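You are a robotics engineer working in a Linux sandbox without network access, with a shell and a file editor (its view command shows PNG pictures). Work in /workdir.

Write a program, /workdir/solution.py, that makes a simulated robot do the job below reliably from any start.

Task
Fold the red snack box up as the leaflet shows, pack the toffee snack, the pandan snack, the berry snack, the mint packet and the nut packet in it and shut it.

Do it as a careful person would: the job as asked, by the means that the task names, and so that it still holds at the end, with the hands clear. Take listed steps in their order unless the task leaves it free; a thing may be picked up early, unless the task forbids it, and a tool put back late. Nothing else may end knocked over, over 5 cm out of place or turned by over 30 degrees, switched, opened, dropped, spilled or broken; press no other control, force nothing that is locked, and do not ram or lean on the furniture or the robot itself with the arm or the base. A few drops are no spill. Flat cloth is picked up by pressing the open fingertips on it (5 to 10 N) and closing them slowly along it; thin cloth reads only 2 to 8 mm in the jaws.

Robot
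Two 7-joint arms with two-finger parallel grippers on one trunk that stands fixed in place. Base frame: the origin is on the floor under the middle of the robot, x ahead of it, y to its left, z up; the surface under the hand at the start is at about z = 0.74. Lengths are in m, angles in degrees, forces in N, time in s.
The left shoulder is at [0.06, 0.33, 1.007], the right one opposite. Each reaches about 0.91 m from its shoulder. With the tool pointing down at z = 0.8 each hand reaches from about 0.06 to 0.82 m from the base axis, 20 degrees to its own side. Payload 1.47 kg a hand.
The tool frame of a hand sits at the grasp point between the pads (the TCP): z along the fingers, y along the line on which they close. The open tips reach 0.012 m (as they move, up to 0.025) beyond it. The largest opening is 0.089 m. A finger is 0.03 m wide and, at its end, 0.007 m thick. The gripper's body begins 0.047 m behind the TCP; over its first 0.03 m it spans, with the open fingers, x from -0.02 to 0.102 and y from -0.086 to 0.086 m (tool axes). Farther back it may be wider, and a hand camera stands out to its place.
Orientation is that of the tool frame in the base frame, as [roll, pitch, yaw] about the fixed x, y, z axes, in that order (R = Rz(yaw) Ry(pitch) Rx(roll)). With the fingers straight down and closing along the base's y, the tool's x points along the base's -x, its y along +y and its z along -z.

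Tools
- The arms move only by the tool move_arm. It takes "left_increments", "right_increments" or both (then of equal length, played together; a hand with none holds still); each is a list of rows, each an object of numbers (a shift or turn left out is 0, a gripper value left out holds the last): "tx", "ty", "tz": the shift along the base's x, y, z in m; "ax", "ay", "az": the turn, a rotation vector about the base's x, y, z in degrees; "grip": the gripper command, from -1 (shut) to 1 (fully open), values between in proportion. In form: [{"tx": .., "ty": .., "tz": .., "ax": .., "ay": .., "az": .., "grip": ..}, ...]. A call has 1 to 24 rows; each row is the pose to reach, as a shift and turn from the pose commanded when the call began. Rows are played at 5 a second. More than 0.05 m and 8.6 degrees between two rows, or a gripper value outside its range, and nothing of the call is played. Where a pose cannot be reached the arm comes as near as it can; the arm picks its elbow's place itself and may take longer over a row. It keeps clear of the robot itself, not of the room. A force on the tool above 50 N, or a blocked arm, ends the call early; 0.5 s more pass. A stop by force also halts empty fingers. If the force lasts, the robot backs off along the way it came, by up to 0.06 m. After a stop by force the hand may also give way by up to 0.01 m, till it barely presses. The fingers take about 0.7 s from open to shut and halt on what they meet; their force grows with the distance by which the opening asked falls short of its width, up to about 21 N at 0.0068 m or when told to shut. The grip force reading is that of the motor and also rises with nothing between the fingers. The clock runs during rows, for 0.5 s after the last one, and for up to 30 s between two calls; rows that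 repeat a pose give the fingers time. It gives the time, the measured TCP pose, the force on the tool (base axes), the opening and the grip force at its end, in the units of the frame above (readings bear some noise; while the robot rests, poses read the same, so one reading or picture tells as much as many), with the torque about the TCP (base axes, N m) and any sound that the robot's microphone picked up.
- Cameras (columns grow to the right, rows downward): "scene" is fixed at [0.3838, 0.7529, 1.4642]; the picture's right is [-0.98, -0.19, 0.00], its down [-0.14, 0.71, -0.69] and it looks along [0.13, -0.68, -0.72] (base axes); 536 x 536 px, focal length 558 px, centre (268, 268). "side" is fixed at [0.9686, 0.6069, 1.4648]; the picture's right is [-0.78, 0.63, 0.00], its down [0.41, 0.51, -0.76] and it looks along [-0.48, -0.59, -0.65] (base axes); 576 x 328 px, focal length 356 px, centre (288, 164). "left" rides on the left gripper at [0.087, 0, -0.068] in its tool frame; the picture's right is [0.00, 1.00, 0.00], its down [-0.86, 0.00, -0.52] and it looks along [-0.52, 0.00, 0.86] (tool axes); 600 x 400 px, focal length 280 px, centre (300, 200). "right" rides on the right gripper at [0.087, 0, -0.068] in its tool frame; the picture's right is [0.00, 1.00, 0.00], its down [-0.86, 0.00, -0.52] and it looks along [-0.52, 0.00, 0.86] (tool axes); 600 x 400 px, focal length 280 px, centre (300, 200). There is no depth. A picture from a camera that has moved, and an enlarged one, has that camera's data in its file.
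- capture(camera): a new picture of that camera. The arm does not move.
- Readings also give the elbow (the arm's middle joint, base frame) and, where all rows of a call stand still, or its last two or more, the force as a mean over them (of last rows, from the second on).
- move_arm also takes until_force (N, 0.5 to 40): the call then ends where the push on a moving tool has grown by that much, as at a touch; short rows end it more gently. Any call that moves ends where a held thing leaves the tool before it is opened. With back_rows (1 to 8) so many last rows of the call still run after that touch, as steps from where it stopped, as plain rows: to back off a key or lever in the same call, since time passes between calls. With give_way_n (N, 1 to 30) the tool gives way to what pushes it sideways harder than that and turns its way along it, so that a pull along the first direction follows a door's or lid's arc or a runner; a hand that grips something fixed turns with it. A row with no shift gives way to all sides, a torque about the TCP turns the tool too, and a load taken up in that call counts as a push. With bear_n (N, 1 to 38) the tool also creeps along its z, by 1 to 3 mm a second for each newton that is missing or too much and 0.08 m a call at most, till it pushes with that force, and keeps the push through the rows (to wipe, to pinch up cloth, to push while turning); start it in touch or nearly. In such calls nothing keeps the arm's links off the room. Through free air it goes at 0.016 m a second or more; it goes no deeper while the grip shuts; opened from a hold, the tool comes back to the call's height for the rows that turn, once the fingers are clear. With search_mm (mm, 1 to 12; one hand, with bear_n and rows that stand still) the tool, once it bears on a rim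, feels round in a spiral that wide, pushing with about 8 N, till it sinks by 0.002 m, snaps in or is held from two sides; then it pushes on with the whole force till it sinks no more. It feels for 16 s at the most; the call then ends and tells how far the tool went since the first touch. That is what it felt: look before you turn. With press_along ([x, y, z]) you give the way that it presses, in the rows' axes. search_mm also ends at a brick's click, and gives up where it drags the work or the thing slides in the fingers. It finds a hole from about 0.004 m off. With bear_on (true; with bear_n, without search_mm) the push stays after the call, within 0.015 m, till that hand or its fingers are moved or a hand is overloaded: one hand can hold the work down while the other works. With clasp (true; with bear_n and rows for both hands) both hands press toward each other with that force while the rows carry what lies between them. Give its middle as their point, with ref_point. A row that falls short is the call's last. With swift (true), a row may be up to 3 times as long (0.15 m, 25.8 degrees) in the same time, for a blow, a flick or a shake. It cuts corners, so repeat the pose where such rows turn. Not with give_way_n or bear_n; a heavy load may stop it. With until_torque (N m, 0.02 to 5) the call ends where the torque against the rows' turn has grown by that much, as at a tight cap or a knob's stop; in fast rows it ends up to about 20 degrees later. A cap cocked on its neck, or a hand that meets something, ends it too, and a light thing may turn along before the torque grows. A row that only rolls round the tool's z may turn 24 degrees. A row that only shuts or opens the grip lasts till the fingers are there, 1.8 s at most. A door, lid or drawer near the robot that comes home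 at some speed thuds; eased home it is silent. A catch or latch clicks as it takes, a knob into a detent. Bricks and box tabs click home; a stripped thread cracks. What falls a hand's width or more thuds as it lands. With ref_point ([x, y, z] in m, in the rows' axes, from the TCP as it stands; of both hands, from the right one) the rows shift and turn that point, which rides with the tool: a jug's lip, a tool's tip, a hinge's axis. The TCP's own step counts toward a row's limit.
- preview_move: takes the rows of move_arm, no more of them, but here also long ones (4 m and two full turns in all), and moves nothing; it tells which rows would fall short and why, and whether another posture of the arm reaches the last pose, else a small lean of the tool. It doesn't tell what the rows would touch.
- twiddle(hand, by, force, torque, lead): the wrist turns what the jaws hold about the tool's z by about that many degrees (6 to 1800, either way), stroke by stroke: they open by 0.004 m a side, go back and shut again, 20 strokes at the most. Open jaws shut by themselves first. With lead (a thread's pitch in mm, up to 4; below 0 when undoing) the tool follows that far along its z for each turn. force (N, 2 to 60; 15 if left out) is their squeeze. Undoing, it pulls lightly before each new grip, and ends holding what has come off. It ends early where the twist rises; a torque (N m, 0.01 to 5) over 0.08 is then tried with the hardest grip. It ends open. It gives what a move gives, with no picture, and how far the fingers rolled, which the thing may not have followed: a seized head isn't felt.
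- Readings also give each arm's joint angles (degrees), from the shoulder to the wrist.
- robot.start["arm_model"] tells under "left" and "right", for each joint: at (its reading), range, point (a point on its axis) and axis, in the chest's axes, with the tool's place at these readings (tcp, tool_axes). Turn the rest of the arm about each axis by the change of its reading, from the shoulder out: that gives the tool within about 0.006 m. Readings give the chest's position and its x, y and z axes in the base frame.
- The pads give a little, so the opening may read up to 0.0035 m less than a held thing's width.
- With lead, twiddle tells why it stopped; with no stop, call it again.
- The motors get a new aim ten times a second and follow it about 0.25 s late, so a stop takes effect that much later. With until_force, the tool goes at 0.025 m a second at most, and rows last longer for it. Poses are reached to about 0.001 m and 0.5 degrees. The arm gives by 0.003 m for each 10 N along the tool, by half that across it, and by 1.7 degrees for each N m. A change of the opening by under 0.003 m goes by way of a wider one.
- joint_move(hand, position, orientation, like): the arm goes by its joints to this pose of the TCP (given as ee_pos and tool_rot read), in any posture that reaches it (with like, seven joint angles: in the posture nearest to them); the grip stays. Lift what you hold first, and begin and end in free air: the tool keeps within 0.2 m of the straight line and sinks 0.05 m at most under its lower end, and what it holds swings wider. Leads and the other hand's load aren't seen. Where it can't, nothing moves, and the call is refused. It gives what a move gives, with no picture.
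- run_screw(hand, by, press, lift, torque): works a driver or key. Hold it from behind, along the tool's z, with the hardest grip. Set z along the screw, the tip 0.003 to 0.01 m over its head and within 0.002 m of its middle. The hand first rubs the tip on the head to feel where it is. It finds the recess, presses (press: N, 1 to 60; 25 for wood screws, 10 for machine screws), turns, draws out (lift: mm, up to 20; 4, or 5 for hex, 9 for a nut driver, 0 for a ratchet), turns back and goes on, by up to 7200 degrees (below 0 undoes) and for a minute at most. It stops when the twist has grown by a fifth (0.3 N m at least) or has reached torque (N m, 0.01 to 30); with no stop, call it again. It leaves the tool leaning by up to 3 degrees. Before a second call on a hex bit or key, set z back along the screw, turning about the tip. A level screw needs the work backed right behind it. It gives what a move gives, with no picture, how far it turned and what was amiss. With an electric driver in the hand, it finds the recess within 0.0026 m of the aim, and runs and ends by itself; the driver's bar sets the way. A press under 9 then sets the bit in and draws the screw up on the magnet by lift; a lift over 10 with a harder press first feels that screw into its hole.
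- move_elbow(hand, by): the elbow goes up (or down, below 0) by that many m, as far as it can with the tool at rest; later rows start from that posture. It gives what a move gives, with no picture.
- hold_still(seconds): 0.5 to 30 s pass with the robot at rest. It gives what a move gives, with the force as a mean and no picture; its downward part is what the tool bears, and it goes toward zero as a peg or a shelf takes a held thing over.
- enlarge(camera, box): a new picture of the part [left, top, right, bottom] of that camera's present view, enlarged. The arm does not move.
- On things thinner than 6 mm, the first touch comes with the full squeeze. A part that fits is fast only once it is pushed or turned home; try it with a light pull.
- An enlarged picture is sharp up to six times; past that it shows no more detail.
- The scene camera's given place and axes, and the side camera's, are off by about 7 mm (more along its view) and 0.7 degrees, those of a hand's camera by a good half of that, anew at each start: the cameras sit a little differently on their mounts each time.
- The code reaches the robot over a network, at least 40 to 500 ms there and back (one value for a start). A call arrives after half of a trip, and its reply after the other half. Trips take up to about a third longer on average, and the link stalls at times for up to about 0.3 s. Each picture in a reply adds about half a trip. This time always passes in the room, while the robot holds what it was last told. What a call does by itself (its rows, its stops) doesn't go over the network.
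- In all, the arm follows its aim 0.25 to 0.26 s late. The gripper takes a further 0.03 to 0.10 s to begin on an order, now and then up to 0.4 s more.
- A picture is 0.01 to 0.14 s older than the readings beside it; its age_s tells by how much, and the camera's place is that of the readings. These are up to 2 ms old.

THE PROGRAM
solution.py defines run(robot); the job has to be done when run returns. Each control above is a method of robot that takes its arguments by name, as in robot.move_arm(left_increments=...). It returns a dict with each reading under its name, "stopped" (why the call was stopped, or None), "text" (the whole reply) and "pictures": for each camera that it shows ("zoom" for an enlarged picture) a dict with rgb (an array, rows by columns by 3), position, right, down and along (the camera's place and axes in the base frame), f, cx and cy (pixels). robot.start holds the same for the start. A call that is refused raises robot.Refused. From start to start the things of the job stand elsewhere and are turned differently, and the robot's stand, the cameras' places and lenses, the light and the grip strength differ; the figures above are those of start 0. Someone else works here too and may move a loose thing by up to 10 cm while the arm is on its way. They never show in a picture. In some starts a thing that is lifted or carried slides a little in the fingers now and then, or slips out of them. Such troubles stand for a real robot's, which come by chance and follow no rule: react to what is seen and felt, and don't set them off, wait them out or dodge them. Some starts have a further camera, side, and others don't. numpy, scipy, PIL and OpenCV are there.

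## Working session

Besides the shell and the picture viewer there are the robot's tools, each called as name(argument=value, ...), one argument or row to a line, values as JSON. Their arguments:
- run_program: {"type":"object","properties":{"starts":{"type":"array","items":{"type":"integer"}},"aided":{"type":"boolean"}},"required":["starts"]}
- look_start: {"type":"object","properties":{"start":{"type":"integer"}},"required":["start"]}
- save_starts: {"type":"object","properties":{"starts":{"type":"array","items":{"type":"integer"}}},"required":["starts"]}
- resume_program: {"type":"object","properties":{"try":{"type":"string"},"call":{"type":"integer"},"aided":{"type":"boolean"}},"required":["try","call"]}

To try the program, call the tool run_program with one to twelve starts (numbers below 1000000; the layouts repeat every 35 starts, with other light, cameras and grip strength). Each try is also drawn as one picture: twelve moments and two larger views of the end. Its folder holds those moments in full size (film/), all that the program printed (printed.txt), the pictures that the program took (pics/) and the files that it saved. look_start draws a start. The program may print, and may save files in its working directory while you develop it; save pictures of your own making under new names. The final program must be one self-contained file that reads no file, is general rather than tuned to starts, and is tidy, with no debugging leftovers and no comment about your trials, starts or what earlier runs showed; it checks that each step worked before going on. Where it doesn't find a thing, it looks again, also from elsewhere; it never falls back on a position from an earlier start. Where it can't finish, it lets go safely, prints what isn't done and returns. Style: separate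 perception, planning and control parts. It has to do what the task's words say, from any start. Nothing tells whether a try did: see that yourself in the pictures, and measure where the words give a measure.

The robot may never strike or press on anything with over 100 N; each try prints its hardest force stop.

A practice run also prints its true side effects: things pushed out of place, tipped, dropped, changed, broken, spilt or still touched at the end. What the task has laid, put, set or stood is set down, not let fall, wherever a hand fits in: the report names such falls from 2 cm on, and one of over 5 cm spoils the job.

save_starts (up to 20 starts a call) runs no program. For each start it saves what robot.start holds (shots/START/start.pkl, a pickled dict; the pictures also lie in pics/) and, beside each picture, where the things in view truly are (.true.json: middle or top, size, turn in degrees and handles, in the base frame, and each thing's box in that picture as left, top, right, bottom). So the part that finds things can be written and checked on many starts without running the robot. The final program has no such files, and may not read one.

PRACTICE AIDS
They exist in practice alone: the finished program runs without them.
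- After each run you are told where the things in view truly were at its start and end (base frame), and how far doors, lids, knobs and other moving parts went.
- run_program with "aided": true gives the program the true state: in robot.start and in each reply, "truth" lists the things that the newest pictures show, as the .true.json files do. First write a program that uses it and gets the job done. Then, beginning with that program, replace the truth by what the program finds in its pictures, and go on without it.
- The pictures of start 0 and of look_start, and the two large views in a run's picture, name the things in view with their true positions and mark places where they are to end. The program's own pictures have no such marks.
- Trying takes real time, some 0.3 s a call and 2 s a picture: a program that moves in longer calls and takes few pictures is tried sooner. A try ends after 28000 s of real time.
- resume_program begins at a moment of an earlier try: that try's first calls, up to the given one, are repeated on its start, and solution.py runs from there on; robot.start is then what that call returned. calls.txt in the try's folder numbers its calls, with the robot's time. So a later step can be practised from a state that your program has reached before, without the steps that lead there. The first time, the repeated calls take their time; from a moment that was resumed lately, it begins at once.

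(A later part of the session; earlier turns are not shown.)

run_program(
  starts=[210,222,226,231,249,259,265,287,299,313],
)

```text
start 210: the program ran to its end; ended at 721 s after 416 calls; force stops 0; side effects: none; picture: runs/068_start210/film.png
truly, at the start (base frame, m): red snack box middle [0.535, 0.119, 0.741], turned -176.0 degrees; toffee snack middle [0.687, -0.411, 0.749], turned 133.0 degrees; red snack box inside top [0.535, 0.117, 0.743], turned -176.0 degrees; pandan snack middle [0.433, -0.387, 0.749], turned -42.0 degrees; berry snack middle [0.43, -0.238, 0.749], turned 86.0 degrees; mint packet middle [0.369, 0.374, 0.749], turned 16.0 degrees; nut packet middle [0.721, 0.301, 0.75], turned 128.0 degrees; red snack box right lid wing middle [0.442, -0.103, 0.741], turned to 0.0 degrees (shut 90.0, open 0.0); red snack box lid flap middle [0.556, -0.19, 0.741], turned to 0.0 degrees (shut 90.0, open 0.0); red snack box lid middle [0.549, -0.092, 0.741], turned to 0.0 degrees (shut 90.0, open 0.0); red snack box right back ear middle [0.424, 0.003, 0.741], turned to 0.0 degrees (shut 90.0, open 0.0); red snack box back wall middle [0.542, 0.011, 0.741], turned to -0.0 degrees (shut 90.0, open 0.0); red snack box right side middle [0.417, 0.111, 0.741], turned to 0.0 degrees (shut 90.0, open 0.0); red snack box right front ear middle [0.41, 0.218, 0.741], turned to -0.0 degrees (shut 90.0, open 0.0); red snack box left lid wing middle [0.657, -0.088, 0.741], turned to 0.0 degrees (shut 90.0, open 0.0); red snack box front wall middle [0.528, 0.227, 0.741], turned to -0.0 degrees (shut 90.0, open 0.0)
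truly, at the end (base frame, m): red snack box middle [0.422, 0.09, 0.741], turned -179.0 degrees; toffee snack middle [0.458, 0.081, 0.752], turned -89.0 degrees; red snack box inside top [0.422, 0.088, 0.743], turned -179.0 degrees; pandan snack middle [0.389, 0.082, 0.752], turned 91.0 degrees; berry snack middle [0.459, 0.08, 0.77], turned 92.0 degrees; mint packet middle [0.389, 0.104, 0.77], turned -89.0 degrees; nut packet middle [0.39, 0.058, 0.771], turned 91.0 degrees; red snack box wall top middle [0.42, 0.169, 0.795], turned to 79.6 degrees (shut 90.0, open 0.0); red snack box lid middle [0.422, 0.083, 0.794], turned to 92.3 degrees (shut 90.0, open 0.0); red snack box lid flap middle [0.42, 0.16, 0.772], turned to 87.4 degrees (shut 90.0, open 0.0); red snack box inner wall middle [0.42, 0.165, 0.77], turned to 99.5 degrees (shut 90.0, open 0.0); red snack box front wall middle [0.42, 0.172, 0.768], turned to 89.6 degrees (shut 90.0, open 0.0); red snack box left front ear middle [0.483, 0.17, 0.768], turned to 89.6 degrees (shut 90.0, open 0.0); red snack box right front ear middle [0.358, 0.167, 0.768], turned to 89.6 degrees (shut 90.0, open 0.0); red snack box left lid wing middle [0.507, 0.088, 0.774], turned to 95.5 degrees (shut 90.0, open 0.0); red snack box right lid wing middle [0.336, 0.085, 0.774], turned to 93.2 degrees (shut 90.0, open 0.0)
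truly, parts that move: red snack box right lid wing turns from 90 (shut) to 0 (open) degrees: 0 at the start, 0 to 160.5 on the way, 93.2 at the end; red snack box lid flap turns from 90 (shut) to 0 (open) degrees: 0 at the start, 0 to 127.1 on the way, 87.4 at the end; red snack box lid turns from 90 (shut) to 0 (open) degrees: 0 at the start, -0.2 to 92.3 on the way, 92.3 at the end; red snack box right back ear turns from 90 (shut) to 0 (open) degrees: 0 at the start, -28.3 to 145 on the way, 84.3 at the end; red snack box back wall turns from 90 (shut) to 0 (open) degrees: -0 at the start, -0.1 to 90.5 on the way, 87.6 at the end; red snack box right side turns from 90 (shut) to 0 (open) degrees: 0 at the start, 0 to 147.1 on the way, 88.7 at the end; red snack box right front ear turns from 90 (shut) to 0 (open) degrees: -0 at the start, -28.3 to 139.5 on the way, 89.6 at the end; red snack box left lid wing turns from 90 (shut) to 0 (open) degrees: 0 at the start, 0 to 164.4 on the way, 95.5 at the end
Done: find the things.
Done: bring the blank to the table's edge.
Done: fold the near side up.
Done: fold the far side up.
Done: fold the front ears in.
Done: fold the back ears in.
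Done: fold and lock the front wall.
Done: fold the back wall up.
Done: fold the lid's near wing in.
Done: fold the lid's far wing in.
Done: fold the lid's flap in.
Done: stand the tray on its base.
Done: pack the toffee snack.
Done: pack the pandan snack.
Done: pack the berry snack.
Done: pack the mint packet.
Done: pack the nut packet.
Done: shut the lid.
Done: leave the box wholly on the table.

start 222: the program ran to its end; ended at 893 s after 513 calls; force stops 1, the hardest at 50 N; side effects: none; picture: runs/068_start222/film.png
truly, at the start (base frame, m): red snack box middle [0.658, -0.124, 0.741], turned 8.0 degrees; toffee snack middle [0.691, -0.422, 0.749], turned -176.0 degrees; red snack box inside top [0.658, -0.122, 0.743], turned 8.0 degrees; pandan snack middle [0.874, -0.281, 0.749], turned 142.0 degrees; berry snack middle [0.582, -0.4, 0.749], turned 60.0 degrees; mint packet middle [0.575, 0.357, 0.749], turned 13.0 degrees; nut packet middle [0.678, 0.355, 0.75], turned -14.0 degrees; red snack box left lid wing middle [0.524, 0.075, 0.741], turned to 0.0 degrees (shut 90.0, open 0.0); red snack box left back ear middle [0.527, -0.033, 0.741], turned to 0.0 degrees (shut 90.0, open 0.0); red snack box lid middle [0.631, 0.086, 0.741], turned to 0.0 degrees (shut 90.0, open 0.0); red snack box lid flap middle [0.618, 0.183, 0.741], turned to 0.0 degrees (shut 90.0, open 0.0); red snack box back wall middle [0.644, -0.016, 0.741], turned to -0.0 degrees (shut 90.0, open 0.0); red snack box left side middle [0.541, -0.139, 0.741], turned to 0.0 degrees (shut 90.0, open 0.0); red snack box left front ear middle [0.556, -0.246, 0.741], turned to -0.0 degrees (shut 90.0, open 0.0); red snack box right lid wing middle [0.737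, 0.103, 0.741], turned to 0.0 degrees (shut 90.0, open 0.0); red snack box right back ear middle [0.761, -0.002, 0.741], turned to 0.0 degrees (shut 90.0, open 0.0)
truly, at the end (base frame, m): red snack box middle [0.63, -0.166, 0.741], turned 1.0 degrees; toffee snack middle [0.666, -0.156, 0.752], turned -89.0 degrees; red snack box inside top [0.63, -0.164, 0.743], turned 1.0 degrees; pandan snack middle [0.596, -0.157, 0.752], turned -89.0 degrees; berry snack middle [0.664, -0.155, 0.77], turned 91.0 degrees; mint packet middle [0.597, -0.188, 0.77], turned -91.0 degrees; nut packet middle [0.597, -0.134, 0.771], turned -90.0 degrees; red snack box wall top middle [0.631, -0.244, 0.795], turned to 81.0 degrees (shut 90.0, open 0.0); red snack box left front ear middle [0.569, -0.245, 0.768], turned to 89.6 degrees (shut 90.0, open 0.0); red snack box lid middle [0.63, -0.159, 0.793], turned to 93.6 degrees (shut 90.0, open 0.0); red snack box inner wall middle [0.631, -0.241, 0.769], turned to 98.2 degrees (shut 90.0, open 0.0); red snack box lid flap middle [0.631, -0.236, 0.769], turned to 86.2 degrees (shut 90.0, open 0.0); red snack box front wall middle [0.631, -0.248, 0.768], turned to 89.5 degrees (shut 90.0, open 0.0); red snack box left lid wing middle [0.544, -0.163, 0.772], turned to 91.9 degrees (shut 90.0, open 0.0); red snack box left side middle [0.539, -0.167, 0.768], turned to 89.6 degrees (shut 90.0, open 0.0); red snack box right front ear middle [0.693, -0.244, 0.768], turned to 89.6 degrees (shut 90.0, open 0.0)
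truly, parts that move: red snack box left lid wing turns from 90 (shut) to 0 (open) degrees: 0 at the start, 0 to 159.1 on the way, 91.9 at the end; red snack box left back ear turns from 90 (shut) to 0 (open) degrees: 0 at the start, -25.1 to 146.4 on the way, 89.5 at the end; red snack box lid turns from 90 (shut) to 0 (open) degrees: 0 at the start, -0.1 to 93.6 on the way, 93.6 at the end; red snack box lid flap turns from 90 (shut) to 0 (open) degrees: 0 at the start, 0 to 131.5 on the way, 86.2 at the end; red snack box back wall turns from 90 (shut) to 0 (open) degrees: -0 at the start, -0.1 to 90.5 on the way, 87.7 at the end; red snack box left side turns from 90 (shut) to 0 (open) degrees: 0 at the start, 0 to 145.4 on the way, 89.6 at the end; red snack box left front ear turns from 90 (shut) to 0 (open) degrees: -0 at the start, -25.2 to 142.3 on the way, 89.6 at the end; red snack box right lid wing turns from 90 (shut) to 0 (open) degrees: 0 at the start, 0 to 164.2 on the way, 95.2 at the end
Done: find the things.
Done: bring the blank to the table's edge.
Done: fold the near side up.
Done: fold the far side up.
Done: fold the front ears in.
Done: fold the back ears in.
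Done: fold and lock the front wall.
Done: fold the back wall up.
Done: fold the lid's near wing in.
Done: fold the lid's far wing in.
Done: fold the lid's flap in.
Done: stand the tray on its base.
Done: pack the toffee snack.
Setback: the pandan snack cannot be grasped.
Done: pack the pandan snack.
Done: pack the berry snack.
Done: pack the mint packet.
Done: pack the nut packet.
Done: shut the lid.
Done: leave the box wholly on the table.

start 226: the program ran to its end; ended at 807 s after 449 calls; force stops 2, the hardest at 50 N; side effects: none; picture: runs/068_start226/film.png
truly, at the start (base frame, m): red snack box middle [0.639, -0.01, 0.741], turned 166.0 degrees; toffee snack middle [0.641, -0.393, 0.749], turned 180.0 degrees; red snack box inside top [0.639, -0.012, 0.743], turned 166.0 degrees; pandan snack middle [0.54, -0.453, 0.749], turned -78.0 degrees; berry snack middle [0.81, -0.438, 0.749], turned 146.0 degrees; mint packet middle [0.599, 0.333, 0.749], turned 134.0 degrees; nut packet middle [0.738, 0.259, 0.75], turned -67.0 degrees; red snack box right front ear middle [0.551, 0.124, 0.741], turned to -0.0 degrees (shut 90.0, open 0.0); red snack box right side middle [0.525, 0.019, 0.741], turned to 0.0 degrees (shut 90.0, open 0.0); red snack box right lid wing middle [0.482, -0.191, 0.741], turned to 0.0 degrees (shut 90.0, open 0.0); red snack box right back ear middle [0.498, -0.085, 0.741], turned to 0.0 degrees (shut 90.0, open 0.0); red snack box front wall middle [0.666, 0.095, 0.741], turned to -0.0 degrees (shut 90.0, open 0.0); red snack box wall top middle [0.673, 0.124, 0.741], turned to -0.0 degrees (shut 90.0, open 0.0); red snack box inner wall middle [0.681, 0.152, 0.741], turned to -0.0 degrees (shut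 90.0, open 0.0); red snack box lid flap middle [0.562, -0.31, 0.741], turned to 0.0 degrees (shut 90.0, open 0.0); red snack box lid middle [0.587, -0.215, 0.741], turned to -0.0 degrees (shut 90.0, open 0.0)
truly, at the end (base frame, m): red snack box middle [0.585, 0.088, 0.741], turned 179.0 degrees; toffee snack middle [0.619, 0.082, 0.752], turned -91.0 degrees; red snack box inside top [0.585, 0.086, 0.743], turned 179.0 degrees; pandan snack middle [0.55, 0.081, 0.752], turned 89.0 degrees; berry snack middle [0.619, 0.081, 0.77], turned -90.0 degrees; mint packet middle [0.55, 0.104, 0.77], turned 89.0 degrees; nut packet middle [0.55, 0.056, 0.771], turned -91.0 degrees; red snack box wall top middle [0.586, 0.167, 0.795], turned to 79.2 degrees (shut 90.0, open 0.0); red snack box lid middle [0.585, 0.081, 0.795], turned to 91.9 degrees (shut 90.0, open 0.0); red snack box lid flap middle [0.586, 0.158, 0.774], turned to 87.8 degrees (shut 90.0, open 0.0); red snack box right front ear middle [0.524, 0.168, 0.768], turned to 89.6 degrees (shut 90.0, open 0.0); red snack box inner wall middle [0.586, 0.163, 0.77], turned to 99.9 degrees (shut 90.0, open 0.0); red snack box front wall middle [0.586, 0.17, 0.768], turned to 89.6 degrees (shut 90.0, open 0.0); red snack box right lid wing middle [0.499, 0.086, 0.775], turned to 92.9 degrees (shut 90.0, open 0.0); red snack box right side middle [0.493, 0.09, 0.768], turned to 89.5 degrees (shut 90.0, open 0.0); red snack box left front ear middle [0.649, 0.165, 0.768], turned to 89.6 degrees (shut 90.0, open 0.0)
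truly, parts that move: red snack box right front ear turns from 90 (shut) to 0 (open) degrees: -0 at the start, -12.9 to 140.4 on the way, 89.6 at the end; red snack box right side turns from 90 (shut) to 0 (open) degrees: 0 at the start, 0 to 140.9 on the way, 89.5 at the end; red snack box right lid wing turns from 90 (shut) to 0 (open) degrees: 0 at the start, 0 to 159.7 on the way, 92.9 at the end; red snack box right back ear turns from 90 (shut) to 0 (open) degrees: 0 at the start, -12.9 to 147.3 on the way, 89.5 at the end; red snack box front wall turns from 90 (shut) to 0 (open) degrees: -0 at the start, -0 to 92.9 on the way, 89.6 at the end; red snack box wall top turns from 90 (shut) to 0 (open) degrees: -0 at the start, -0 to 81.4 on the way, 79.2 at the end; red snack box inner wall turns from 90 (shut) to 0 (open) degrees: -0 at the start, -0 to 123.6 on the way, 99.9 at the end; red snack box lid flap turns from 90 (shut) to 0 (open) degrees: 0 at the start, 0 to 131.2 on the way, 87.8 at the end
Done: find the things.
Done: bring the blank to the table's edge.
Done: fold the near side up.
Done: fold the far side up.
Done: fold the front ears in.
Done: fold the back ears in.
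Done: fold and lock the front wall.
Done: fold the back wall up.
Done: fold the lid's near wing in.
Done: fold the lid's far wing in.
Done: fold the lid's flap in.
Done: stand the tray on its base.
Done: pack the toffee snack.
Done: pack the pandan snack.
Done: pack the berry snack.
Done: pack the mint packet.
Done: pack the nut packet.
Done: shut the lid.
Done: leave the box wholly on the table.

start 231: the program ran to its end; ended at 760 s after 414 calls; force stops 1, the hardest at 50 N; side effects: none; picture: runs/068_start231/film.png
truly, at the start (base frame, m): red snack box middle [0.509, -0.02, 0.741], turned -170.0 degrees; toffee snack middle [0.484, -0.521, 0.749], turned -2.0 degrees; red snack box inside top [0.51, -0.022, 0.743], turned -170.0 degrees; pandan snack middle [0.404, -0.38, 0.749], turned -72.0 degrees; berry snack middle [0.666, -0.418, 0.749], turned 89.0 degrees; mint packet middle [0.385, 0.302, 0.749], turned -107.0 degrees; nut packet middle [0.517, 0.329, 0.75], turned 52.0 degrees; red snack box front wall middle [0.49, 0.086, 0.741], turned to -0.0 degrees (shut 90.0, open 0.0); red snack box wall top middle [0.484, 0.115, 0.741], turned to -0.0 degrees (shut 90.0, open 0.0); red snack box inner wall middle [0.479, 0.144, 0.741], turned to -0.0 degrees (shut 90.0, open 0.0); red snack box right front ear middle [0.374, 0.064, 0.741], turned to -0.0 degrees (shut 90.0, open 0.0); red snack box right side middle [0.393, -0.042, 0.741], turned to 0.0 degrees (shut 90.0, open 0.0); red snack box left front ear middle [0.606, 0.107, 0.741], turned to -0.0 degrees (shut 90.0, open 0.0); red snack box right lid wing middle [0.443, -0.251, 0.741], turned to 0.0 degrees (shut 90.0, open 0.0); red snack box left side middle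 [0.625, 0.001, 0.741], turned to 0.0 degrees (shut 90.0, open 0.0); red snack box right back ear middle [0.413, -0.148, 0.741], turned to 0.0 degrees (shut 90.0, open 0.0)
truly, at the end (base frame, m): red snack box middle [0.423, 0.015, 0.741], turned -178.0 degrees; red snack box inside top [0.423, 0.013, 0.743], turned -178.0 degrees; pandan snack middle [0.389, 0.006, 0.752], turned 92.0 degrees; berry snack middle [0.456, 0.007, 0.77], turned -88.0 degrees; mint packet middle [0.388, 0.025, 0.77], turned 93.0 degrees; nut packet middle [0.39, -0.02, 0.771], turned -87.0 degrees; red snack box wall top middle [0.42, 0.093, 0.795], turned to 81.0 degrees (shut 90.0, open 0.0); red snack box lid middle [0.423, 0.008, 0.794], turned to 92.5 degrees (shut 90.0, open 0.0); red snack box lid flap middle [0.42, 0.085, 0.772], turned to 87.2 degrees (shut 90.0, open 0.0); red snack box inner wall middle [0.42, 0.089, 0.769], turned to 98.1 degrees (shut 90.0, open 0.0); red snack box front wall middle [0.42, 0.097, 0.768], turned to 89.5 degrees (shut 90.0, open 0.0); red snack box right front ear middle [0.358, 0.091, 0.768], turned to 89.6 degrees (shut 90.0, open 0.0); red snack box left front ear middle [0.482, 0.096, 0.768], turned to 89.6 degrees (shut 90.0, open 0.0); red snack box right lid wing middle [0.337, 0.007, 0.774], turned to 92.9 degrees (shut 90.0, open 0.0); red snack box left lid wing middle [0.508, 0.014, 0.774], turned to 95.3 degrees (shut 90.0, open 0.0); red snack box right side middle [0.331, 0.011, 0.768], turned to 89.7 degrees (shut 90.0, open 0.0)
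truly, parts that move: red snack box front wall turns from 90 (shut) to 0 (open) degrees: -0 at the start, -0 to 92.6 on the way, 89.5 at the end; red snack box wall top turns from 90 (shut) to 0 (open) degrees: -0 at the start, -0 to 82.3 on the way, 81 at the end; red snack box inner wall turns from 90 (shut) to 0 (open) degrees: -0 at the start, -0 to 122.9 on the way, 98.1 at the end; red snack box right front ear turns from 90 (shut) to 0 (open) degrees: -0 at the start, -41.1 to 140.9 on the way, 89.6 at the end; red snack box right side turns from 90 (shut) to 0 (open) degrees: 0 at the start, 0 to 150.1 on the way, 89.7 at the end; red snack box left front ear turns from 90 (shut) to 0 (open) degrees: -0 at the start, -40 to 140.9 on the way, 89.6 at the end; red snack box right lid wing turns from 90 (shut) to 0 (open) degrees: 0 at the start, 0 to 159.9 on the way, 92.9 at the end; red snack box left side turns from 90 (shut) to 0 (open) degrees: 0 at the start, 0 to 149.9 on the way, 88.8 at the end
Done: find the things.
Done: bring the blank to the table's edge.
Done: fold the near side up.
Done: fold the far side up.
Done: fold the front ears in.
Done: fold the back ears in.
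Done: fold and lock the front wall.
Done: fold the back wall up.
Done: fold the lid's near wing in.
Done: fold the lid's far wing in.
Done: fold the lid's flap in.
Done: stand the tray on its base.
Done: pack the toffee snack.
Done: pack the pandan snack.
Done: pack the berry snack.
Done: pack the mint packet.
Done: pack the nut packet.
Done: shut the lid.
Done: leave the box wholly on the table.

start 249: the program ran to its end; ended at 899 s after 441 calls; force stops 0; side effects: none; picture: runs/068_start249/film.png
truly, at the start (base frame, m): red snack box middle [0.649, -0.008, 0.741], turned -5.0 degrees; toffee snack middle [0.54, -0.321, 0.749], turned 126.0 degrees; red snack box inside top [0.649, -0.006, 0.743], turned -5.0 degrees; pandan snack middle [0.686, -0.296, 0.749], turned -89.0 degrees; berry snack middle [0.774, -0.226, 0.749], turned -100.0 degrees; mint packet middle [0.783, 0.432, 0.749], turned 10.0 degrees; nut packet middle [0.644, 0.42, 0.75], turned 114.0 degrees; red snack box left back ear middle [0.54, 0.109, 0.741], turned to 0.0 degrees (shut 90.0, open 0.0); red snack box left lid wing middle [0.559, 0.215, 0.741], turned to 0.0 degrees (shut 90.0, open 0.0); red snack box left side middle [0.531, 0.002, 0.741], turned to 0.0 degrees (shut 90.0, open 0.0); red snack box lid middle [0.666, 0.203, 0.741], turned to 0.0 degrees (shut 90.0, open 0.0); red snack box back wall middle [0.658, 0.1, 0.741], turned to -0.0 degrees (shut 90.0, open 0.0); red snack box lid flap middle [0.674, 0.301, 0.741], turned to 0.0 degrees (shut 90.0, open 0.0); red snack box left front ear middle [0.523, -0.106, 0.741], turned to -0.0 degrees (shut 90.0, open 0.0)
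truly, at the end (base frame, m): red snack box middle [0.588, -0.073, 0.741], turned -2.0 degrees; toffee snack middle [0.624, -0.065, 0.752], turned -92.0 degrees; red snack box inside top [0.588, -0.071, 0.743], turned -2.0 degrees; pandan snack middle [0.555, -0.065, 0.752], turned -92.0 degrees; berry snack middle [0.625, -0.066, 0.77], turned -92.0 degrees; mint packet middle [0.555, -0.088, 0.77], turned -91.0 degrees; nut packet middle [0.557, -0.039, 0.771], turned 88.0 degrees; red snack box wall top middle [0.585, -0.151, 0.795], turned to 82.4 degrees (shut 90.0, open 0.0); red snack box left front ear middle [0.523, -0.149, 0.768], turned to 89.6 degrees (shut 90.0, open 0.0); red snack box lid middle [0.588, -0.066, 0.793], turned to 93.2 degrees (shut 90.0, open 0.0); red snack box lid flap middle [0.585, -0.143, 0.77], turned to 86.6 degrees (shut 90.0, open 0.0); red snack box inner wall middle [0.585, -0.148, 0.769], turned to 96.8 degrees (shut 90.0, open 0.0); red snack box front wall middle [0.585, -0.155, 0.768], turned to 89.5 degrees (shut 90.0, open 0.0); red snack box left lid wing middle [0.502, -0.066, 0.773], turned to 93.1 degrees (shut 90.0, open 0.0); red snack box left side middle [0.496, -0.07, 0.768], turned to 89.7 degrees (shut 90.0, open 0.0); red snack box right front ear middle [0.648, -0.153, 0.768], turned to 89.6 degrees (shut 90.0, open 0.0)
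truly, parts that move: red snack box left back ear turns from 90 (shut) to 0 (open) degrees: 0 at the start, -29.2 to 145.1 on the way, 89.5 at the end; red snack box left lid wing turns from 90 (shut) to 0 (open) degrees: 0 at the start, 0 to 159.7 on the way, 93.1 at the end; red snack box left side turns from 90 (shut) to 0 (open) degrees: 0 at the start, 0 to 147.3 on the way, 89.7 at the end; red snack box lid turns from 90 (shut) to 0 (open) degrees: 0 at the start, -0.1 to 93.7 on the way, 93.2 at the end; red snack box back wall turns from 90 (shut) to 0 (open) degrees: -0 at the start, -0.2 to 89.1 on the way, 87.7 at the end; red snack box lid flap turns from 90 (shut) to 0 (open) degrees: 0 at the start, 0 to 133.8 on the way, 86.6 at the end; red snack box left front ear turns from 90 (shut) to 0 (open) degrees: -0 at the start, -29.2 to 141.6 on the way, 89.6 at the end; red snack box inner wall turns from 90 (shut) to 0 (open) degrees: -0 at the start, -0 to 123.7 on the way, 96.8 at the end
Done: find the things.
Done: bring the blank to the table's edge.
Done: fold the near side up.
Done: fold the far side up.
Done: fold the front ears in.
Done: fold the back ears in.
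Done: fold and lock the front wall.
Done: fold the back wall up.
Done: fold the lid's near wing in.
Done: fold the lid's far wing in.
Done: fold the lid's flap in.
Done: stand the tray on its base.
Done: pack the toffee snack.
Done: pack the pandan snack.
Done: pack the berry snack.
Done: pack the mint packet.
Done: pack the nut packet.
Done: shut the lid.
Done: leave the box wholly on the table.

start 259: the program ran to its end; ended at 768 s after 435 calls; force stops 1, the hardest at 50 N; side effects: none; picture: runs/068_start259/film.png
truly, at the start (base frame, m): red snack box middle [0.503, -0.019, 0.741], turned 22.0 degrees; toffee snack middle [0.394, -0.289, 0.749], turned 81.0 degrees; red snack box inside top [0.502, -0.017, 0.743], turned 22.0 degrees; pandan snack middle [0.533, -0.32, 0.749], turned -46.0 degrees; berry snack middle [0.655, -0.219, 0.749], turned -158.0 degrees; mint packet middle [0.532, 0.394, 0.749], turned -10.0 degrees; nut packet middle [0.637, 0.387, 0.75], turned 87.0 degrees; red snack box left front ear middle [0.434, -0.163, 0.741], turned to -0.0 degrees (shut 90.0, open 0.0); red snack box lid middle [0.423, 0.177, 0.741], turned to -0.0 degrees (shut 90.0, open 0.0); red snack box lid flap middle [0.386, 0.268, 0.741], turned to 0.0 degrees (shut 90.0, open 0.0); red snack box right lid wing middle [0.521, 0.22, 0.741], turned to 0.0 degrees (shut 90.0, open 0.0); red snack box left lid wing middle [0.322, 0.139, 0.741], turned to 0.0 degrees (shut 90.0, open 0.0); red snack box back wall middle [0.462, 0.081, 0.741], turned to -0.0 degrees (shut 90.0, open 0.0); red snack box left side middle [0.393, -0.064, 0.741], turned to 0.0 degrees (shut 90.0, open 0.0); red snack box inner wall middle [0.566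, -0.174, 0.741], turned to -0.0 degrees (shut 90.0, open 0.0); red snack box wall top middle [0.555, -0.147, 0.741], turned to -0.0 degrees (shut 90.0, open 0.0)
truly, at the end (base frame, m): red snack box middle [0.433, -0.038, 0.741], turned 3.0 degrees; toffee snack middle [0.468, -0.027, 0.752], turned 92.0 degrees; red snack box inside top [0.432, -0.036, 0.743], turned 3.0 degrees; pandan snack middle [0.401, -0.034, 0.752], turned 92.0 degrees; berry snack middle [0.466, -0.027, 0.77], turned -86.0 degrees; mint packet middle [0.4, -0.055, 0.77], turned -87.0 degrees; nut packet middle [0.4, -0.005, 0.771], turned -87.0 degrees; red snack box wall top middle [0.436, -0.116, 0.795], turned to 81.0 degrees (shut 90.0, open 0.0); red snack box lid middle [0.432, -0.031, 0.794], turned to 92.5 degrees (shut 90.0, open 0.0); red snack box lid flap middle [0.436, -0.108, 0.772], turned to 87.2 degrees (shut 90.0, open 0.0); red snack box inner wall middle [0.436, -0.113, 0.769], turned to 98.1 degrees (shut 90.0, open 0.0); red snack box front wall middle [0.436, -0.12, 0.768], turned to 89.5 degrees (shut 90.0, open 0.0); red snack box right front ear middle [0.498, -0.113, 0.768], turned to 89.6 degrees (shut 90.0, open 0.0); red snack box left front ear middle [0.374, -0.119, 0.768], turned to 89.6 degrees (shut 90.0, open 0.0); red snack box right lid wing middle [0.517, -0.03, 0.774], turned to 95.7 degrees (shut 90.0, open 0.0); red snack box left lid wing middle [0.347, -0.038, 0.774], turned to 93.1 degrees (shut 90.0, open 0.0)
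truly, parts that move: red snack box left front ear turns from 90 (shut) to 0 (open) degrees: -0 at the start, -45.1 to 139.7 on the way, 89.6 at the end; red snack box lid turns from 90 (shut) to 0 (open) degrees: -0 at the start, -0.2 to 92.5 on the way, 92.5 at the end; red snack box lid flap turns from 90 (shut) to 0 (open) degrees: 0 at the start, 0 to 126.9 on the way, 87.2 at the end; red snack box right lid wing turns from 90 (shut) to 0 (open) degrees: 0 at the start, 0 to 164.7 on the way, 95.7 at the end; red snack box left lid wing turns from 90 (shut) to 0 (open) degrees: 0 at the start, 0 to 160.3 on the way, 93.1 at the end; red snack box back wall turns from 90 (shut) to 0 (open) degrees: -0 at the start, -0.2 to 90.2 on the way, 87.6 at the end; red snack box left side turns from 90 (shut) to 0 (open) degrees: 0 at the start, 0 to 151.1 on the way, 89.6 at the end; red snack box inner wall turns from 90 (shut) to 0 (open) degrees: -0 at the start, -0 to 123.7 on the way, 98.1 at the end
Done: find the things.
Done: bring the blank to the table's edge.
Done: fold the near side up.
Done: fold the far side up.
Done: fold the front ears in.
Done: fold the back ears in.
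Done: fold and lock the front wall.
Done: fold the back wall up.
Done: fold the lid's near wing in.
Done: fold the lid's far wing in.
Done: fold the lid's flap in.
Done: stand the tray on its base.
Done: pack the toffee snack.
Done: pack the pandan snack.
Done: pack the berry snack.
Done: pack the mint packet.
Done: pack the nut packet.
Done: shut the lid.
Done: leave the box wholly on the table.

start 265: the program ran to its end; ended at 814 s after 448 calls; force stops 1, the hardest at 50 N; side effects: none; picture: runs/068_start265/film.png
truly, at the start (base frame, m): red snack box middle [0.564, 0.114, 0.741], turned 37.0 degrees; toffee snack middle [0.485, -0.218, 0.749], turned -60.0 degrees; red snack box inside top [0.563, 0.115, 0.743], turned 37.0 degrees; pandan snack middle [0.676, -0.243, 0.749], turned -68.0 degrees; berry snack middle [0.708, -0.114, 0.749], turned 71.0 degrees; mint packet middle [0.628, 0.457, 0.749], turned -165.0 degrees; nut packet middle [0.742, 0.533, 0.75], turned -124.0 degrees; red snack box lid middle [0.438, 0.284, 0.741], turned to 0.0 degrees (shut 90.0, open 0.0); red snack box lid flap middle [0.379, 0.363, 0.741], turned to 0.0 degrees (shut 90.0, open 0.0); red snack box left lid wing middle [0.35, 0.222, 0.741], turned to 0.0 degrees (shut 90.0, open 0.0); red snack box back wall middle [0.499, 0.201, 0.741], turned to -0.0 degrees (shut 90.0, open 0.0); red snack box right lid wing middle [0.522, 0.35, 0.741], turned to 0.0 degrees (shut 90.0, open 0.0); red snack box left back ear middle [0.405, 0.13, 0.741], turned to 0.0 degrees (shut 90.0, open 0.0); red snack box left front ear middle [0.533, -0.043, 0.741], turned to -0.0 degrees (shut 90.0, open 0.0); red snack box right back ear middle [0.595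, 0.27, 0.741], turned to 0.0 degrees (shut 90.0, open 0.0); red snack box left side middle [0.469, 0.043, 0.741], turned to 0.0 degrees (shut 90.0, open 0.0)
truly, at the end (base frame, m): red snack box middle [0.536, -0.011, 0.741], turned 1.0 degrees; toffee snack middle [0.57, 0.0, 0.752], turned 91.0 degrees; berry snack middle [0.571, 0.0, 0.77], turned 92.0 degrees; mint packet middle [0.503, -0.026, 0.77], turned 92.0 degrees; nut packet middle [0.502, 0.022, 0.771], turned 91.0 degrees; red snack box wall top middle [0.538, -0.089, 0.795], turned to 81.4 degrees (shut 90.0, open 0.0); red snack box lid middle [0.536, -0.003, 0.795], turned to 91.9 degrees (shut 90.0, open 0.0); red snack box lid flap middle [0.538, -0.081, 0.774], turned to 87.8 degrees (shut 90.0, open 0.0); red snack box inner wall middle [0.538, -0.085, 0.769], turned to 97.7 degrees (shut 90.0, open 0.0); red snack box front wall middle [0.538, -0.092, 0.768], turned to 89.5 degrees (shut 90.0, open 0.0); red snack box left lid wing middle [0.45, -0.009, 0.775], turned to 93.0 degrees (shut 90.0, open 0.0); red snack box left side middle [0.445, -0.013, 0.768], turned to 89.5 degrees (shut 90.0, open 0.0); red snack box right front ear middle [0.6, -0.088, 0.768], turned to 89.6 degrees (shut 90.0, open 0.0); red snack box left back ear middle [0.472, 0.067, 0.768], turned to 89.5 degrees (shut 90.0, open 0.0); red snack box back wall middle [0.534, 0.072, 0.768], turned to 87.6 degrees (shut 90.0, open 0.0); red snack box right lid wing middle [0.621, -0.005, 0.775], turned to 95.4 degrees (shut 90.0, open 0.0)
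truly, parts that move: red snack box lid turns from 90 (shut) to 0 (open) degrees: 0 at the start, -0.2 to 92.1 on the way, 91.9 at the end; red snack box lid flap turns from 90 (shut) to 0 (open) degrees: 0 at the start, 0 to 130.8 on the way, 87.8 at the end; red snack box left lid wing turns from 90 (shut) to 0 (open) degrees: 0 at the start, 0 to 160 on the way, 93 at the end; red snack box back wall turns from 90 (shut) to 0 (open) degrees: -0 at the start, -0.1 to 90.5 on the way, 87.6 at the end; red snack box right lid wing turns from 90 (shut) to 0 (open) degrees: 0 at the start, 0 to 164.2 on the way, 95.4 at the end; red snack box left back ear turns from 90 (shut) to 0 (open) degrees: 0 at the start, -38.8 to 145.9 on the way, 89.5 at the end; red snack box left front ear turns from 90 (shut) to 0 (open) degrees: -0 at the start, -38.9 to 139.2 on the way, 89.6 at the end; red snack box right back ear turns from 90 (shut) to 0 (open) degrees: 0 at the start, -27.9 to 146.8 on the way, 89.5 at the end
Done: find the things.
Done: bring the blank to the table's edge.
Done: fold the near side up.
Done: fold the far side up.
Done: fold the front ears in.
Done: fold the back ears in.
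Done: fold and lock the front wall.
Done: fold the back wall up.
Done: fold the lid's near wing in.
Done: fold the lid's far wing in.
Done: fold the lid's flap in.
Done: stand the tray on its base.
Done: pack the toffee snack.
Done: pack the pandan snack.
Done: pack the berry snack.
Done: pack the mint packet.
Done: pack the nut packet.
Done: shut the lid.
Done: leave the box wholly on the table.

start 287: the program ran to its end; ended at 870 s after 443 calls; force stops 0; side effects: none; picture: runs/068_start287/film.png
truly, at the start (base frame, m): red snack box middle [0.616, -0.033, 0.741], turned 22.0 degrees; toffee snack middle [0.462, -0.267, 0.749], turned -96.0 degrees; red snack box inside top [0.615, -0.031, 0.743], turned 22.0 degrees; pandan snack middle [0.539, -0.329, 0.749], turned -85.0 degrees; berry snack middle [0.675, -0.295, 0.749], turned -8.0 degrees; mint packet middle [0.551, 0.412, 0.749], turned -161.0 degrees; nut packet middle [0.709, 0.348, 0.75], turned -79.0 degrees; red snack box left lid wing middle [0.435, 0.125, 0.741], turned to 0.0 degrees (shut 90.0, open 0.0); red snack box lid middle [0.536, 0.163, 0.741], turned to 0.0 degrees (shut 90.0, open 0.0); red snack box lid flap middle [0.499, 0.254, 0.741], turned to 0.0 degrees (shut 90.0, open 0.0); red snack box left back ear middle [0.466, 0.022, 0.741], turned to 0.0 degrees (shut 90.0, open 0.0); red snack box back wall middle [0.575, 0.068, 0.741], turned to -0.0 degrees (shut 90.0, open 0.0); red snack box left front ear middle [0.547, -0.177, 0.741], turned to -0.0 degrees (shut 90.0, open 0.0); red snack box left side middle [0.507, -0.077, 0.741], turned to 0.0 degrees (shut 90.0, open 0.0); red snack box right lid wing middle [0.634, 0.207, 0.741],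 turned to 0.0 degrees (shut 90.0, open 0.0); red snack box right back ear middle [0.684, 0.112, 0.741], turned to 0.0 degrees (shut 90.0, open 0.0)
truly, at the end (base frame, m): red snack box middle [0.534, -0.022, 0.741], turned 0.0 degrees; toffee snack middle [0.568, -0.014, 0.752], turned -90.0 degrees; red snack box inside top [0.534, -0.021, 0.743], turned 0.0 degrees; pandan snack middle [0.499, -0.017, 0.752], turned 90.0 degrees; berry snack middle [0.569, -0.017, 0.77], turned 90.0 degrees; mint packet middle [0.499, -0.039, 0.77], turned 90.0 degrees; red snack box wall top middle [0.534, -0.101, 0.795], turned to 80.7 degrees (shut 90.0, open 0.0); red snack box lid middle [0.534, -0.015, 0.795], turned to 91.9 degrees (shut 90.0, open 0.0); red snack box left front ear middle [0.472, -0.101, 0.768], turned to 89.6 degrees (shut 90.0, open 0.0); red snack box lid flap middle [0.534, -0.093, 0.774], turned to 87.8 degrees (shut 90.0, open 0.0); red snack box inner wall middle [0.534, -0.097, 0.769], turned to 98.4 degrees (shut 90.0, open 0.0); red snack box front wall middle [0.534, -0.104, 0.768], turned to 89.5 degrees (shut 90.0, open 0.0); red snack box left lid wing middle [0.448, -0.019, 0.775], turned to 93.0 degrees (shut 90.0, open 0.0); red snack box left side middle [0.442, -0.023, 0.768], turned to 89.5 degrees (shut 90.0, open 0.0); red snack box right front ear middle [0.596, -0.101, 0.768], turned to 89.6 degrees (shut 90.0, open 0.0); red snack box left back ear middle [0.471, 0.056, 0.768], turned to 89.5 degrees (shut 90.0, open 0.0)
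truly, parts that move: red snack box left lid wing turns from 90 (shut) to 0 (open) degrees: 0 at the start, 0 to 159.8 on the way, 93 at the end; red snack box lid turns from 90 (shut) to 0 (open) degrees: 0 at the start, -0.2 to 92 on the way, 91.9 at the end; red snack box lid flap turns from 90 (shut) to 0 (open) degrees: 0 at the start, 0 to 130.2 on the way, 87.8 at the end; red snack box left back ear turns from 90 (shut) to 0 (open) degrees: 0 at the start, -31.6 to 146.5 on the way, 89.5 at the end; red snack box back wall turns from 90 (shut) to 0 (open) degrees: -0 at the start, -0.1 to 90.5 on the way, 87.6 at the end; red snack box left front ear turns from 90 (shut) to 0 (open) degrees: -0 at the start, -31.6 to 139.4 on the way, 89.6 at the end; red snack box left side turns from 90 (shut) to 0 (open) degrees: 0 at the start, 0 to 147.8 on the way, 89.5 at the end; red snack box right lid wing turns from 90 (shut) to 0 (open) degrees: 0 at the start, 0 to 164.3 on the way, 95.7 at the end
Done: find the things.
Done: bring the blank to the table's edge.
Done: fold the near side up.
Done: fold the far side up.
Done: fold the front ears in.
Done: fold the back ears in.
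Done: fold and lock the front wall.
Done: fold the back wall up.
Done: fold the lid's near wing in.
Done: fold the lid's far wing in.
Done: fold the lid's flap in.
Done: stand the tray on its base.
Done: pack the toffee snack.
Done: pack the pandan snack.
Done: pack the berry snack.
Done: pack the mint packet.
Done: pack the nut packet.
Done: shut the lid.
Done: leave the box wholly on the table.

start 299: the program ran to its end; ended at 795 s after 461 calls; force stops 1, the hardest at 50 N; side effects: none; picture: runs/068_start299/film.png
truly, at the start (base frame, m): red snack box middle [0.603, -0.002, 0.741], turned 11.0 degrees; toffee snack middle [0.507, -0.207, 0.749], turned -94.0 degrees; red snack box inside top [0.603, 0.0, 0.743], turned 11.0 degrees; pandan snack middle [0.674, -0.269, 0.749], turned -86.0 degrees; berry snack middle [0.804, -0.254, 0.749], turned 1.0 degrees; mint packet middle [0.533, 0.402, 0.749], turned -75.0 degrees; nut packet middle [0.619, 0.438, 0.75], turned -38.0 degrees; red snack box left lid wing middle [0.456, 0.188, 0.741], turned to 0.0 degrees (shut 90.0, open 0.0); red snack box lid flap middle [0.542, 0.302, 0.741], turned to 0.0 degrees (shut 90.0, open 0.0); red snack box lid middle [0.562, 0.205, 0.741], turned to -0.0 degrees (shut 90.0, open 0.0); red snack box left back ear middle [0.466, 0.08, 0.741], turned to 0.0 degrees (shut 90.0, open 0.0); red snack box back wall middle [0.582, 0.104, 0.741], turned to -0.0 degrees (shut 90.0, open 0.0); red snack box right lid wing middle [0.666, 0.23, 0.741], turned to 0.0 degrees (shut 90.0, open 0.0); red snack box right back ear middle [0.698, 0.127, 0.741], turned to 0.0 degrees (shut 90.0, open 0.0); red snack box left side middle [0.487, -0.025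, 0.741], turned to 0.0 degrees (shut 90.0, open 0.0); red snack box right side middle [0.719, 0.022, 0.741], turned to 0.0 degrees (shut 90.0, open 0.0)
truly, at the end (base frame, m): red snack box middle [0.583, -0.083, 0.741], turned 1.0 degrees; toffee snack middle [0.617, -0.075, 0.752], turned -90.0 degrees; red snack box inside top [0.583, -0.081, 0.743], turned 1.0 degrees; pandan snack middle [0.55, -0.076, 0.752], turned -89.0 degrees; berry snack middle [0.618, -0.075, 0.77], turned 91.0 degrees; mint packet middle [0.55, -0.097, 0.77], turned -89.0 degrees; nut packet middle [0.55, -0.05, 0.771], turned -90.0 degrees; red snack box wall top middle [0.584, -0.161, 0.795], turned to 80.6 degrees (shut 90.0, open 0.0); red snack box left front ear middle [0.521, -0.162, 0.768], turned to 89.6 degrees (shut 90.0, open 0.0); red snack box lid middle [0.583, -0.075, 0.793], turned to 93.5 degrees (shut 90.0, open 0.0); red snack box inner wall middle [0.584, -0.157, 0.77], turned to 98.6 degrees (shut 90.0, open 0.0); red snack box lid flap middle [0.584, -0.153, 0.769], turned to 86.3 degrees (shut 90.0, open 0.0); red snack box front wall middle [0.584, -0.164, 0.768], turned to 89.5 degrees (shut 90.0, open 0.0); red snack box left lid wing middle [0.497, -0.079, 0.772], turned to 92.7 degrees (shut 90.0, open 0.0); red snack box left side middle [0.491, -0.084, 0.768], turned to 89.6 degrees (shut 90.0, open 0.0); red snack box right front ear middle [0.646, -0.16, 0.768], turned to 89.6 degrees (shut 90.0, open 0.0)
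truly, parts that move: red snack box left lid wing turns from 90 (shut) to 0 (open) degrees: 0 at the start, 0 to 160 on the way, 92.7 at the end; red snack box lid flap turns from 90 (shut) to 0 (open) degrees: 0 at the start, 0 to 131.5 on the way, 86.3 at the end; red snack box lid turns from 90 (shut) to 0 (open) degrees: -0 at the start, -0.1 to 93.5 on the way, 93.5 at the end; red snack box left back ear turns from 90 (shut) to 0 (open) degrees: 0 at the start, -27.9 to 146.2 on the way, 89.5 at the end; red snack box back wall turns from 90 (shut) to 0 (open) degrees: -0 at the start, -0.1 to 90.5 on the way, 87.7 at the end; red snack box right lid wing turns from 90 (shut) to 0 (open) degrees: 0 at the start, 0 to 164.2 on the way, 95.1 at the end; red snack box right back ear turns from 90 (shut) to 0 (open) degrees: 0 at the start, -27.9 to 146.3 on the way, 89.5 at the end; red snack box left side turns from 90 (shut) to 0 (open) degrees: 0 at the start, 0 to 146.8 on the way, 89.6 at the end
Done: find the things.
Done: bring the blank to the table's edge.
Done: fold the near side up.
Done: fold the far side up.
Done: fold the front ears in.
Done: fold the back ears in.
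Done: fold and lock the front wall.
Done: fold the back wall up.
Done: fold the lid's near wing in.
Done: fold the lid's far wing in.
Done: fold the lid's flap in.
Done: stand the tray on its base.
Done: pack the toffee snack.
Done: pack the pandan snack.
Setback: a move was stopped: stopped in row 9 (right hand): the held thing left the tool; the commanded pose is now the measured one.
Done: pack the berry snack.
Done: pack the mint packet.
Done: pack the nut packet.
Done: shut the lid.
Done: leave the box wholly on the table.

start 313: the program ran to its end; ended at 823 s after 408 calls; force stops 0; side effects: none; picture: runs/068_start313/film.png
truly, at the start (base frame, m): red snack box middle [0.58, -0.169, 0.741], turned -13.0 degrees; toffee snack middle [0.667, -0.507, 0.749], turned -101.0 degrees; red snack box inside top [0.58, -0.168, 0.743], turned -13.0 degrees; pandan snack middle [0.478, -0.459, 0.749], turned 90.0 degrees; berry snack middle [0.799, -0.366, 0.749], turned -14.0 degrees; mint packet middle [0.509, 0.35, 0.749], turned 66.0 degrees; nut packet middle [0.534, 0.443, 0.75], turned 85.0 degrees; red snack box left lid wing middle [0.525, 0.065, 0.741], turned to 0.0 degrees (shut 90.0, open 0.0); red snack box left back ear middle [0.49, -0.037, 0.741], turned to 0.0 degrees (shut 90.0, open 0.0); red snack box lid middle [0.629, 0.036, 0.741], turned to 0.0 degrees (shut 90.0, open 0.0); red snack box lid flap middle [0.652, 0.132, 0.741], turned to 0.0 degrees (shut 90.0, open 0.0); red snack box back wall middle [0.605, -0.064, 0.741], turned to -0.0 degrees (shut 90.0, open 0.0); red snack box left side middle [0.465, -0.142, 0.741], turned to 0.0 degrees (shut 90.0, open 0.0); red snack box right lid wing middle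 [0.734, 0.015, 0.741], turned to 0.0 degrees (shut 90.0, open 0.0); red snack box right back ear middle [0.719, -0.092, 0.741], turned to 0.0 degrees (shut 90.0, open 0.0); red snack box left front ear middle [0.44, -0.246, 0.741], turned to -0.0 degrees (shut 90.0, open 0.0)
truly, at the end (base frame, m): red snack box middle [0.536, -0.158, 0.741], turned -2.0 degrees; toffee snack middle [0.57, -0.148, 0.752], turned 88.0 degrees; red snack box inside top [0.536, -0.156, 0.743], turned -2.0 degrees; pandan snack middle [0.503, -0.148, 0.752], turned -92.0 degrees; berry snack middle [0.57, -0.15, 0.77], turned 88.0 degrees; mint packet middle [0.502, -0.17, 0.77], turned -92.0 degrees; nut packet middle [0.504, -0.121, 0.771], turned -91.0 degrees; red snack box wall top middle [0.533, -0.236, 0.795], turned to 80.9 degrees (shut 90.0, open 0.0); red snack box lid middle [0.536, -0.151, 0.794], turned to 93.0 degrees (shut 90.0, open 0.0); red snack box left front ear middle [0.471, -0.234, 0.768], turned to 89.6 degrees (shut 90.0, open 0.0); red snack box lid flap middle [0.534, -0.228, 0.771], turned to 86.8 degrees (shut 90.0, open 0.0); red snack box inner wall middle [0.534, -0.233, 0.769], turned to 98.2 degrees (shut 90.0, open 0.0); red snack box front wall middle [0.533, -0.24, 0.768], turned to 89.5 degrees (shut 90.0, open 0.0); red snack box left lid wing middle [0.45, -0.151, 0.773], turned to 93.1 degrees (shut 90.0, open 0.0); red snack box left side middle [0.445, -0.155, 0.768], turned to 89.6 degrees (shut 90.0, open 0.0); red snack box right front ear middle [0.596, -0.238, 0.768], turned to 89.6 degrees (shut 90.0, open 0.0)
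truly, parts that move: red snack box left lid wing turns from 90 (shut) to 0 (open) degrees: 0 at the start, 0 to 160 on the way, 93.1 at the end; red snack box left back ear turns from 90 (shut) to 0 (open) degrees: 0 at the start, -25.8 to 144.9 on the way, 89.5 at the end; red snack box lid turns from 90 (shut) to 0 (open) degrees: 0 at the start, -0.3 to 93.3 on the way, 93 at the end; red snack box lid flap turns from 90 (shut) to 0 (open) degrees: 0 at the start, 0 to 130.5 on the way, 86.8 at the end; red snack box back wall turns from 90 (shut) to 0 (open) degrees: -0 at the start, -0.1 to 90.1 on the way, 87.7 at the end; red snack box left side turns from 90 (shut) to 0 (open) degrees: 0 at the start, 0 to 145.6 on the way, 89.6 at the end; red snack box right lid wing turns from 90 (shut) to 0 (open) degrees: 0 at the start, 0 to 163.9 on the way, 95.4 at the end; red snack box right back ear turns from 90 (shut) to 0 (open) degrees: 0 at the start, -29.1 to 146.1 on the way, 89.5 at the end
Done: find the things.
Done: bring the blank to the table's edge.
Done: fold the near side up.
Done: fold the far side up.
Done: fold the front ears in.
Done: fold the back ears in.
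Done: fold and lock the front wall.
Done: fold the back wall up.
Done: fold the lid's near wing in.
Done: fold the lid's far wing in.
Done: fold the lid's flap in.
Done: stand the tray on its base.
Done: pack the toffee snack.
Done: pack the pandan snack.
Done: pack the berry snack.
Done: pack the mint packet.
Done: pack the nut packet.
Done: shut the lid.
Done: leave the box wholly on the table.
```

```bash
cd /workdir; ls runs/068_start231 runs/068_start231/film; ls runs/068_start231/pics | tail -20; cat sheet.py; for d in runs/068_*; do echo == $d; grep -n -i -E "stopped|thud|crack" $d/calls.txt | cut -c1-260; done
```

```text
runs/068_start231:
calls.txt
film
film.png
pics
printed.txt
solution.py

runs/068_start231/film:
00_0s.png
01_48s.png
02_87s.png
03_129s.png
04_179s.png
05_271s.png
06_378s.png
07_455s.png
08_538s.png
09_596s.png
10_701s.png
11_760s.png
396_left.json
396_left.png
399_left.json
399_left.png
407_left.json
407_left.png
408_scene.json
408_scene.png
414_left.json
414_left.png
415_right.json
415_right.png
416_scene.json
416_scene.png
446_left.json
446_left.png
447_right.json
447_right.png
448_scene.json
448_scene.png
import sys,glob
import os
if os.path.exists("/workdir/pics/a.jpg"): os.remove("/workdir/pics/a.jpg")
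from PIL import Image,ImageDraw
# sheet.py cols scale files...
cols=int(sys.argv[1]); sc=float(sys.argv[2]); fs=sys.argv[3:]
ims=[Image.open(f).convert('RGB') for f in fs]
ims=[i.resize((int(i.width*sc),int(i.height*sc)),Image.LANCZOS) for i in ims]
w=max(i.width for i in ims); h=max(i.height for i in ims)
im=Image.new('RGB',(w*cols,h*((len(ims)+cols-1)//cols)))
for k,(i,f) in enumerate(zip(ims,fs)):
    ImageDraw.Draw(i).text((3,3),f.split('/')[-1][:-4],fill='yellow'); im.paste(i,((k%cols)*w,(k//cols)*h))
im.save('/workdir/pics/a.jpg',quality=90); print(im.size)
== runs/068_start210
== runs/068_start222
== runs/068_start226
== runs/068_start231
== runs/068_start249
== runs/068_start259
== runs/068_start265
== runs/068_start287
== runs/068_start299
== runs/068_start313
```

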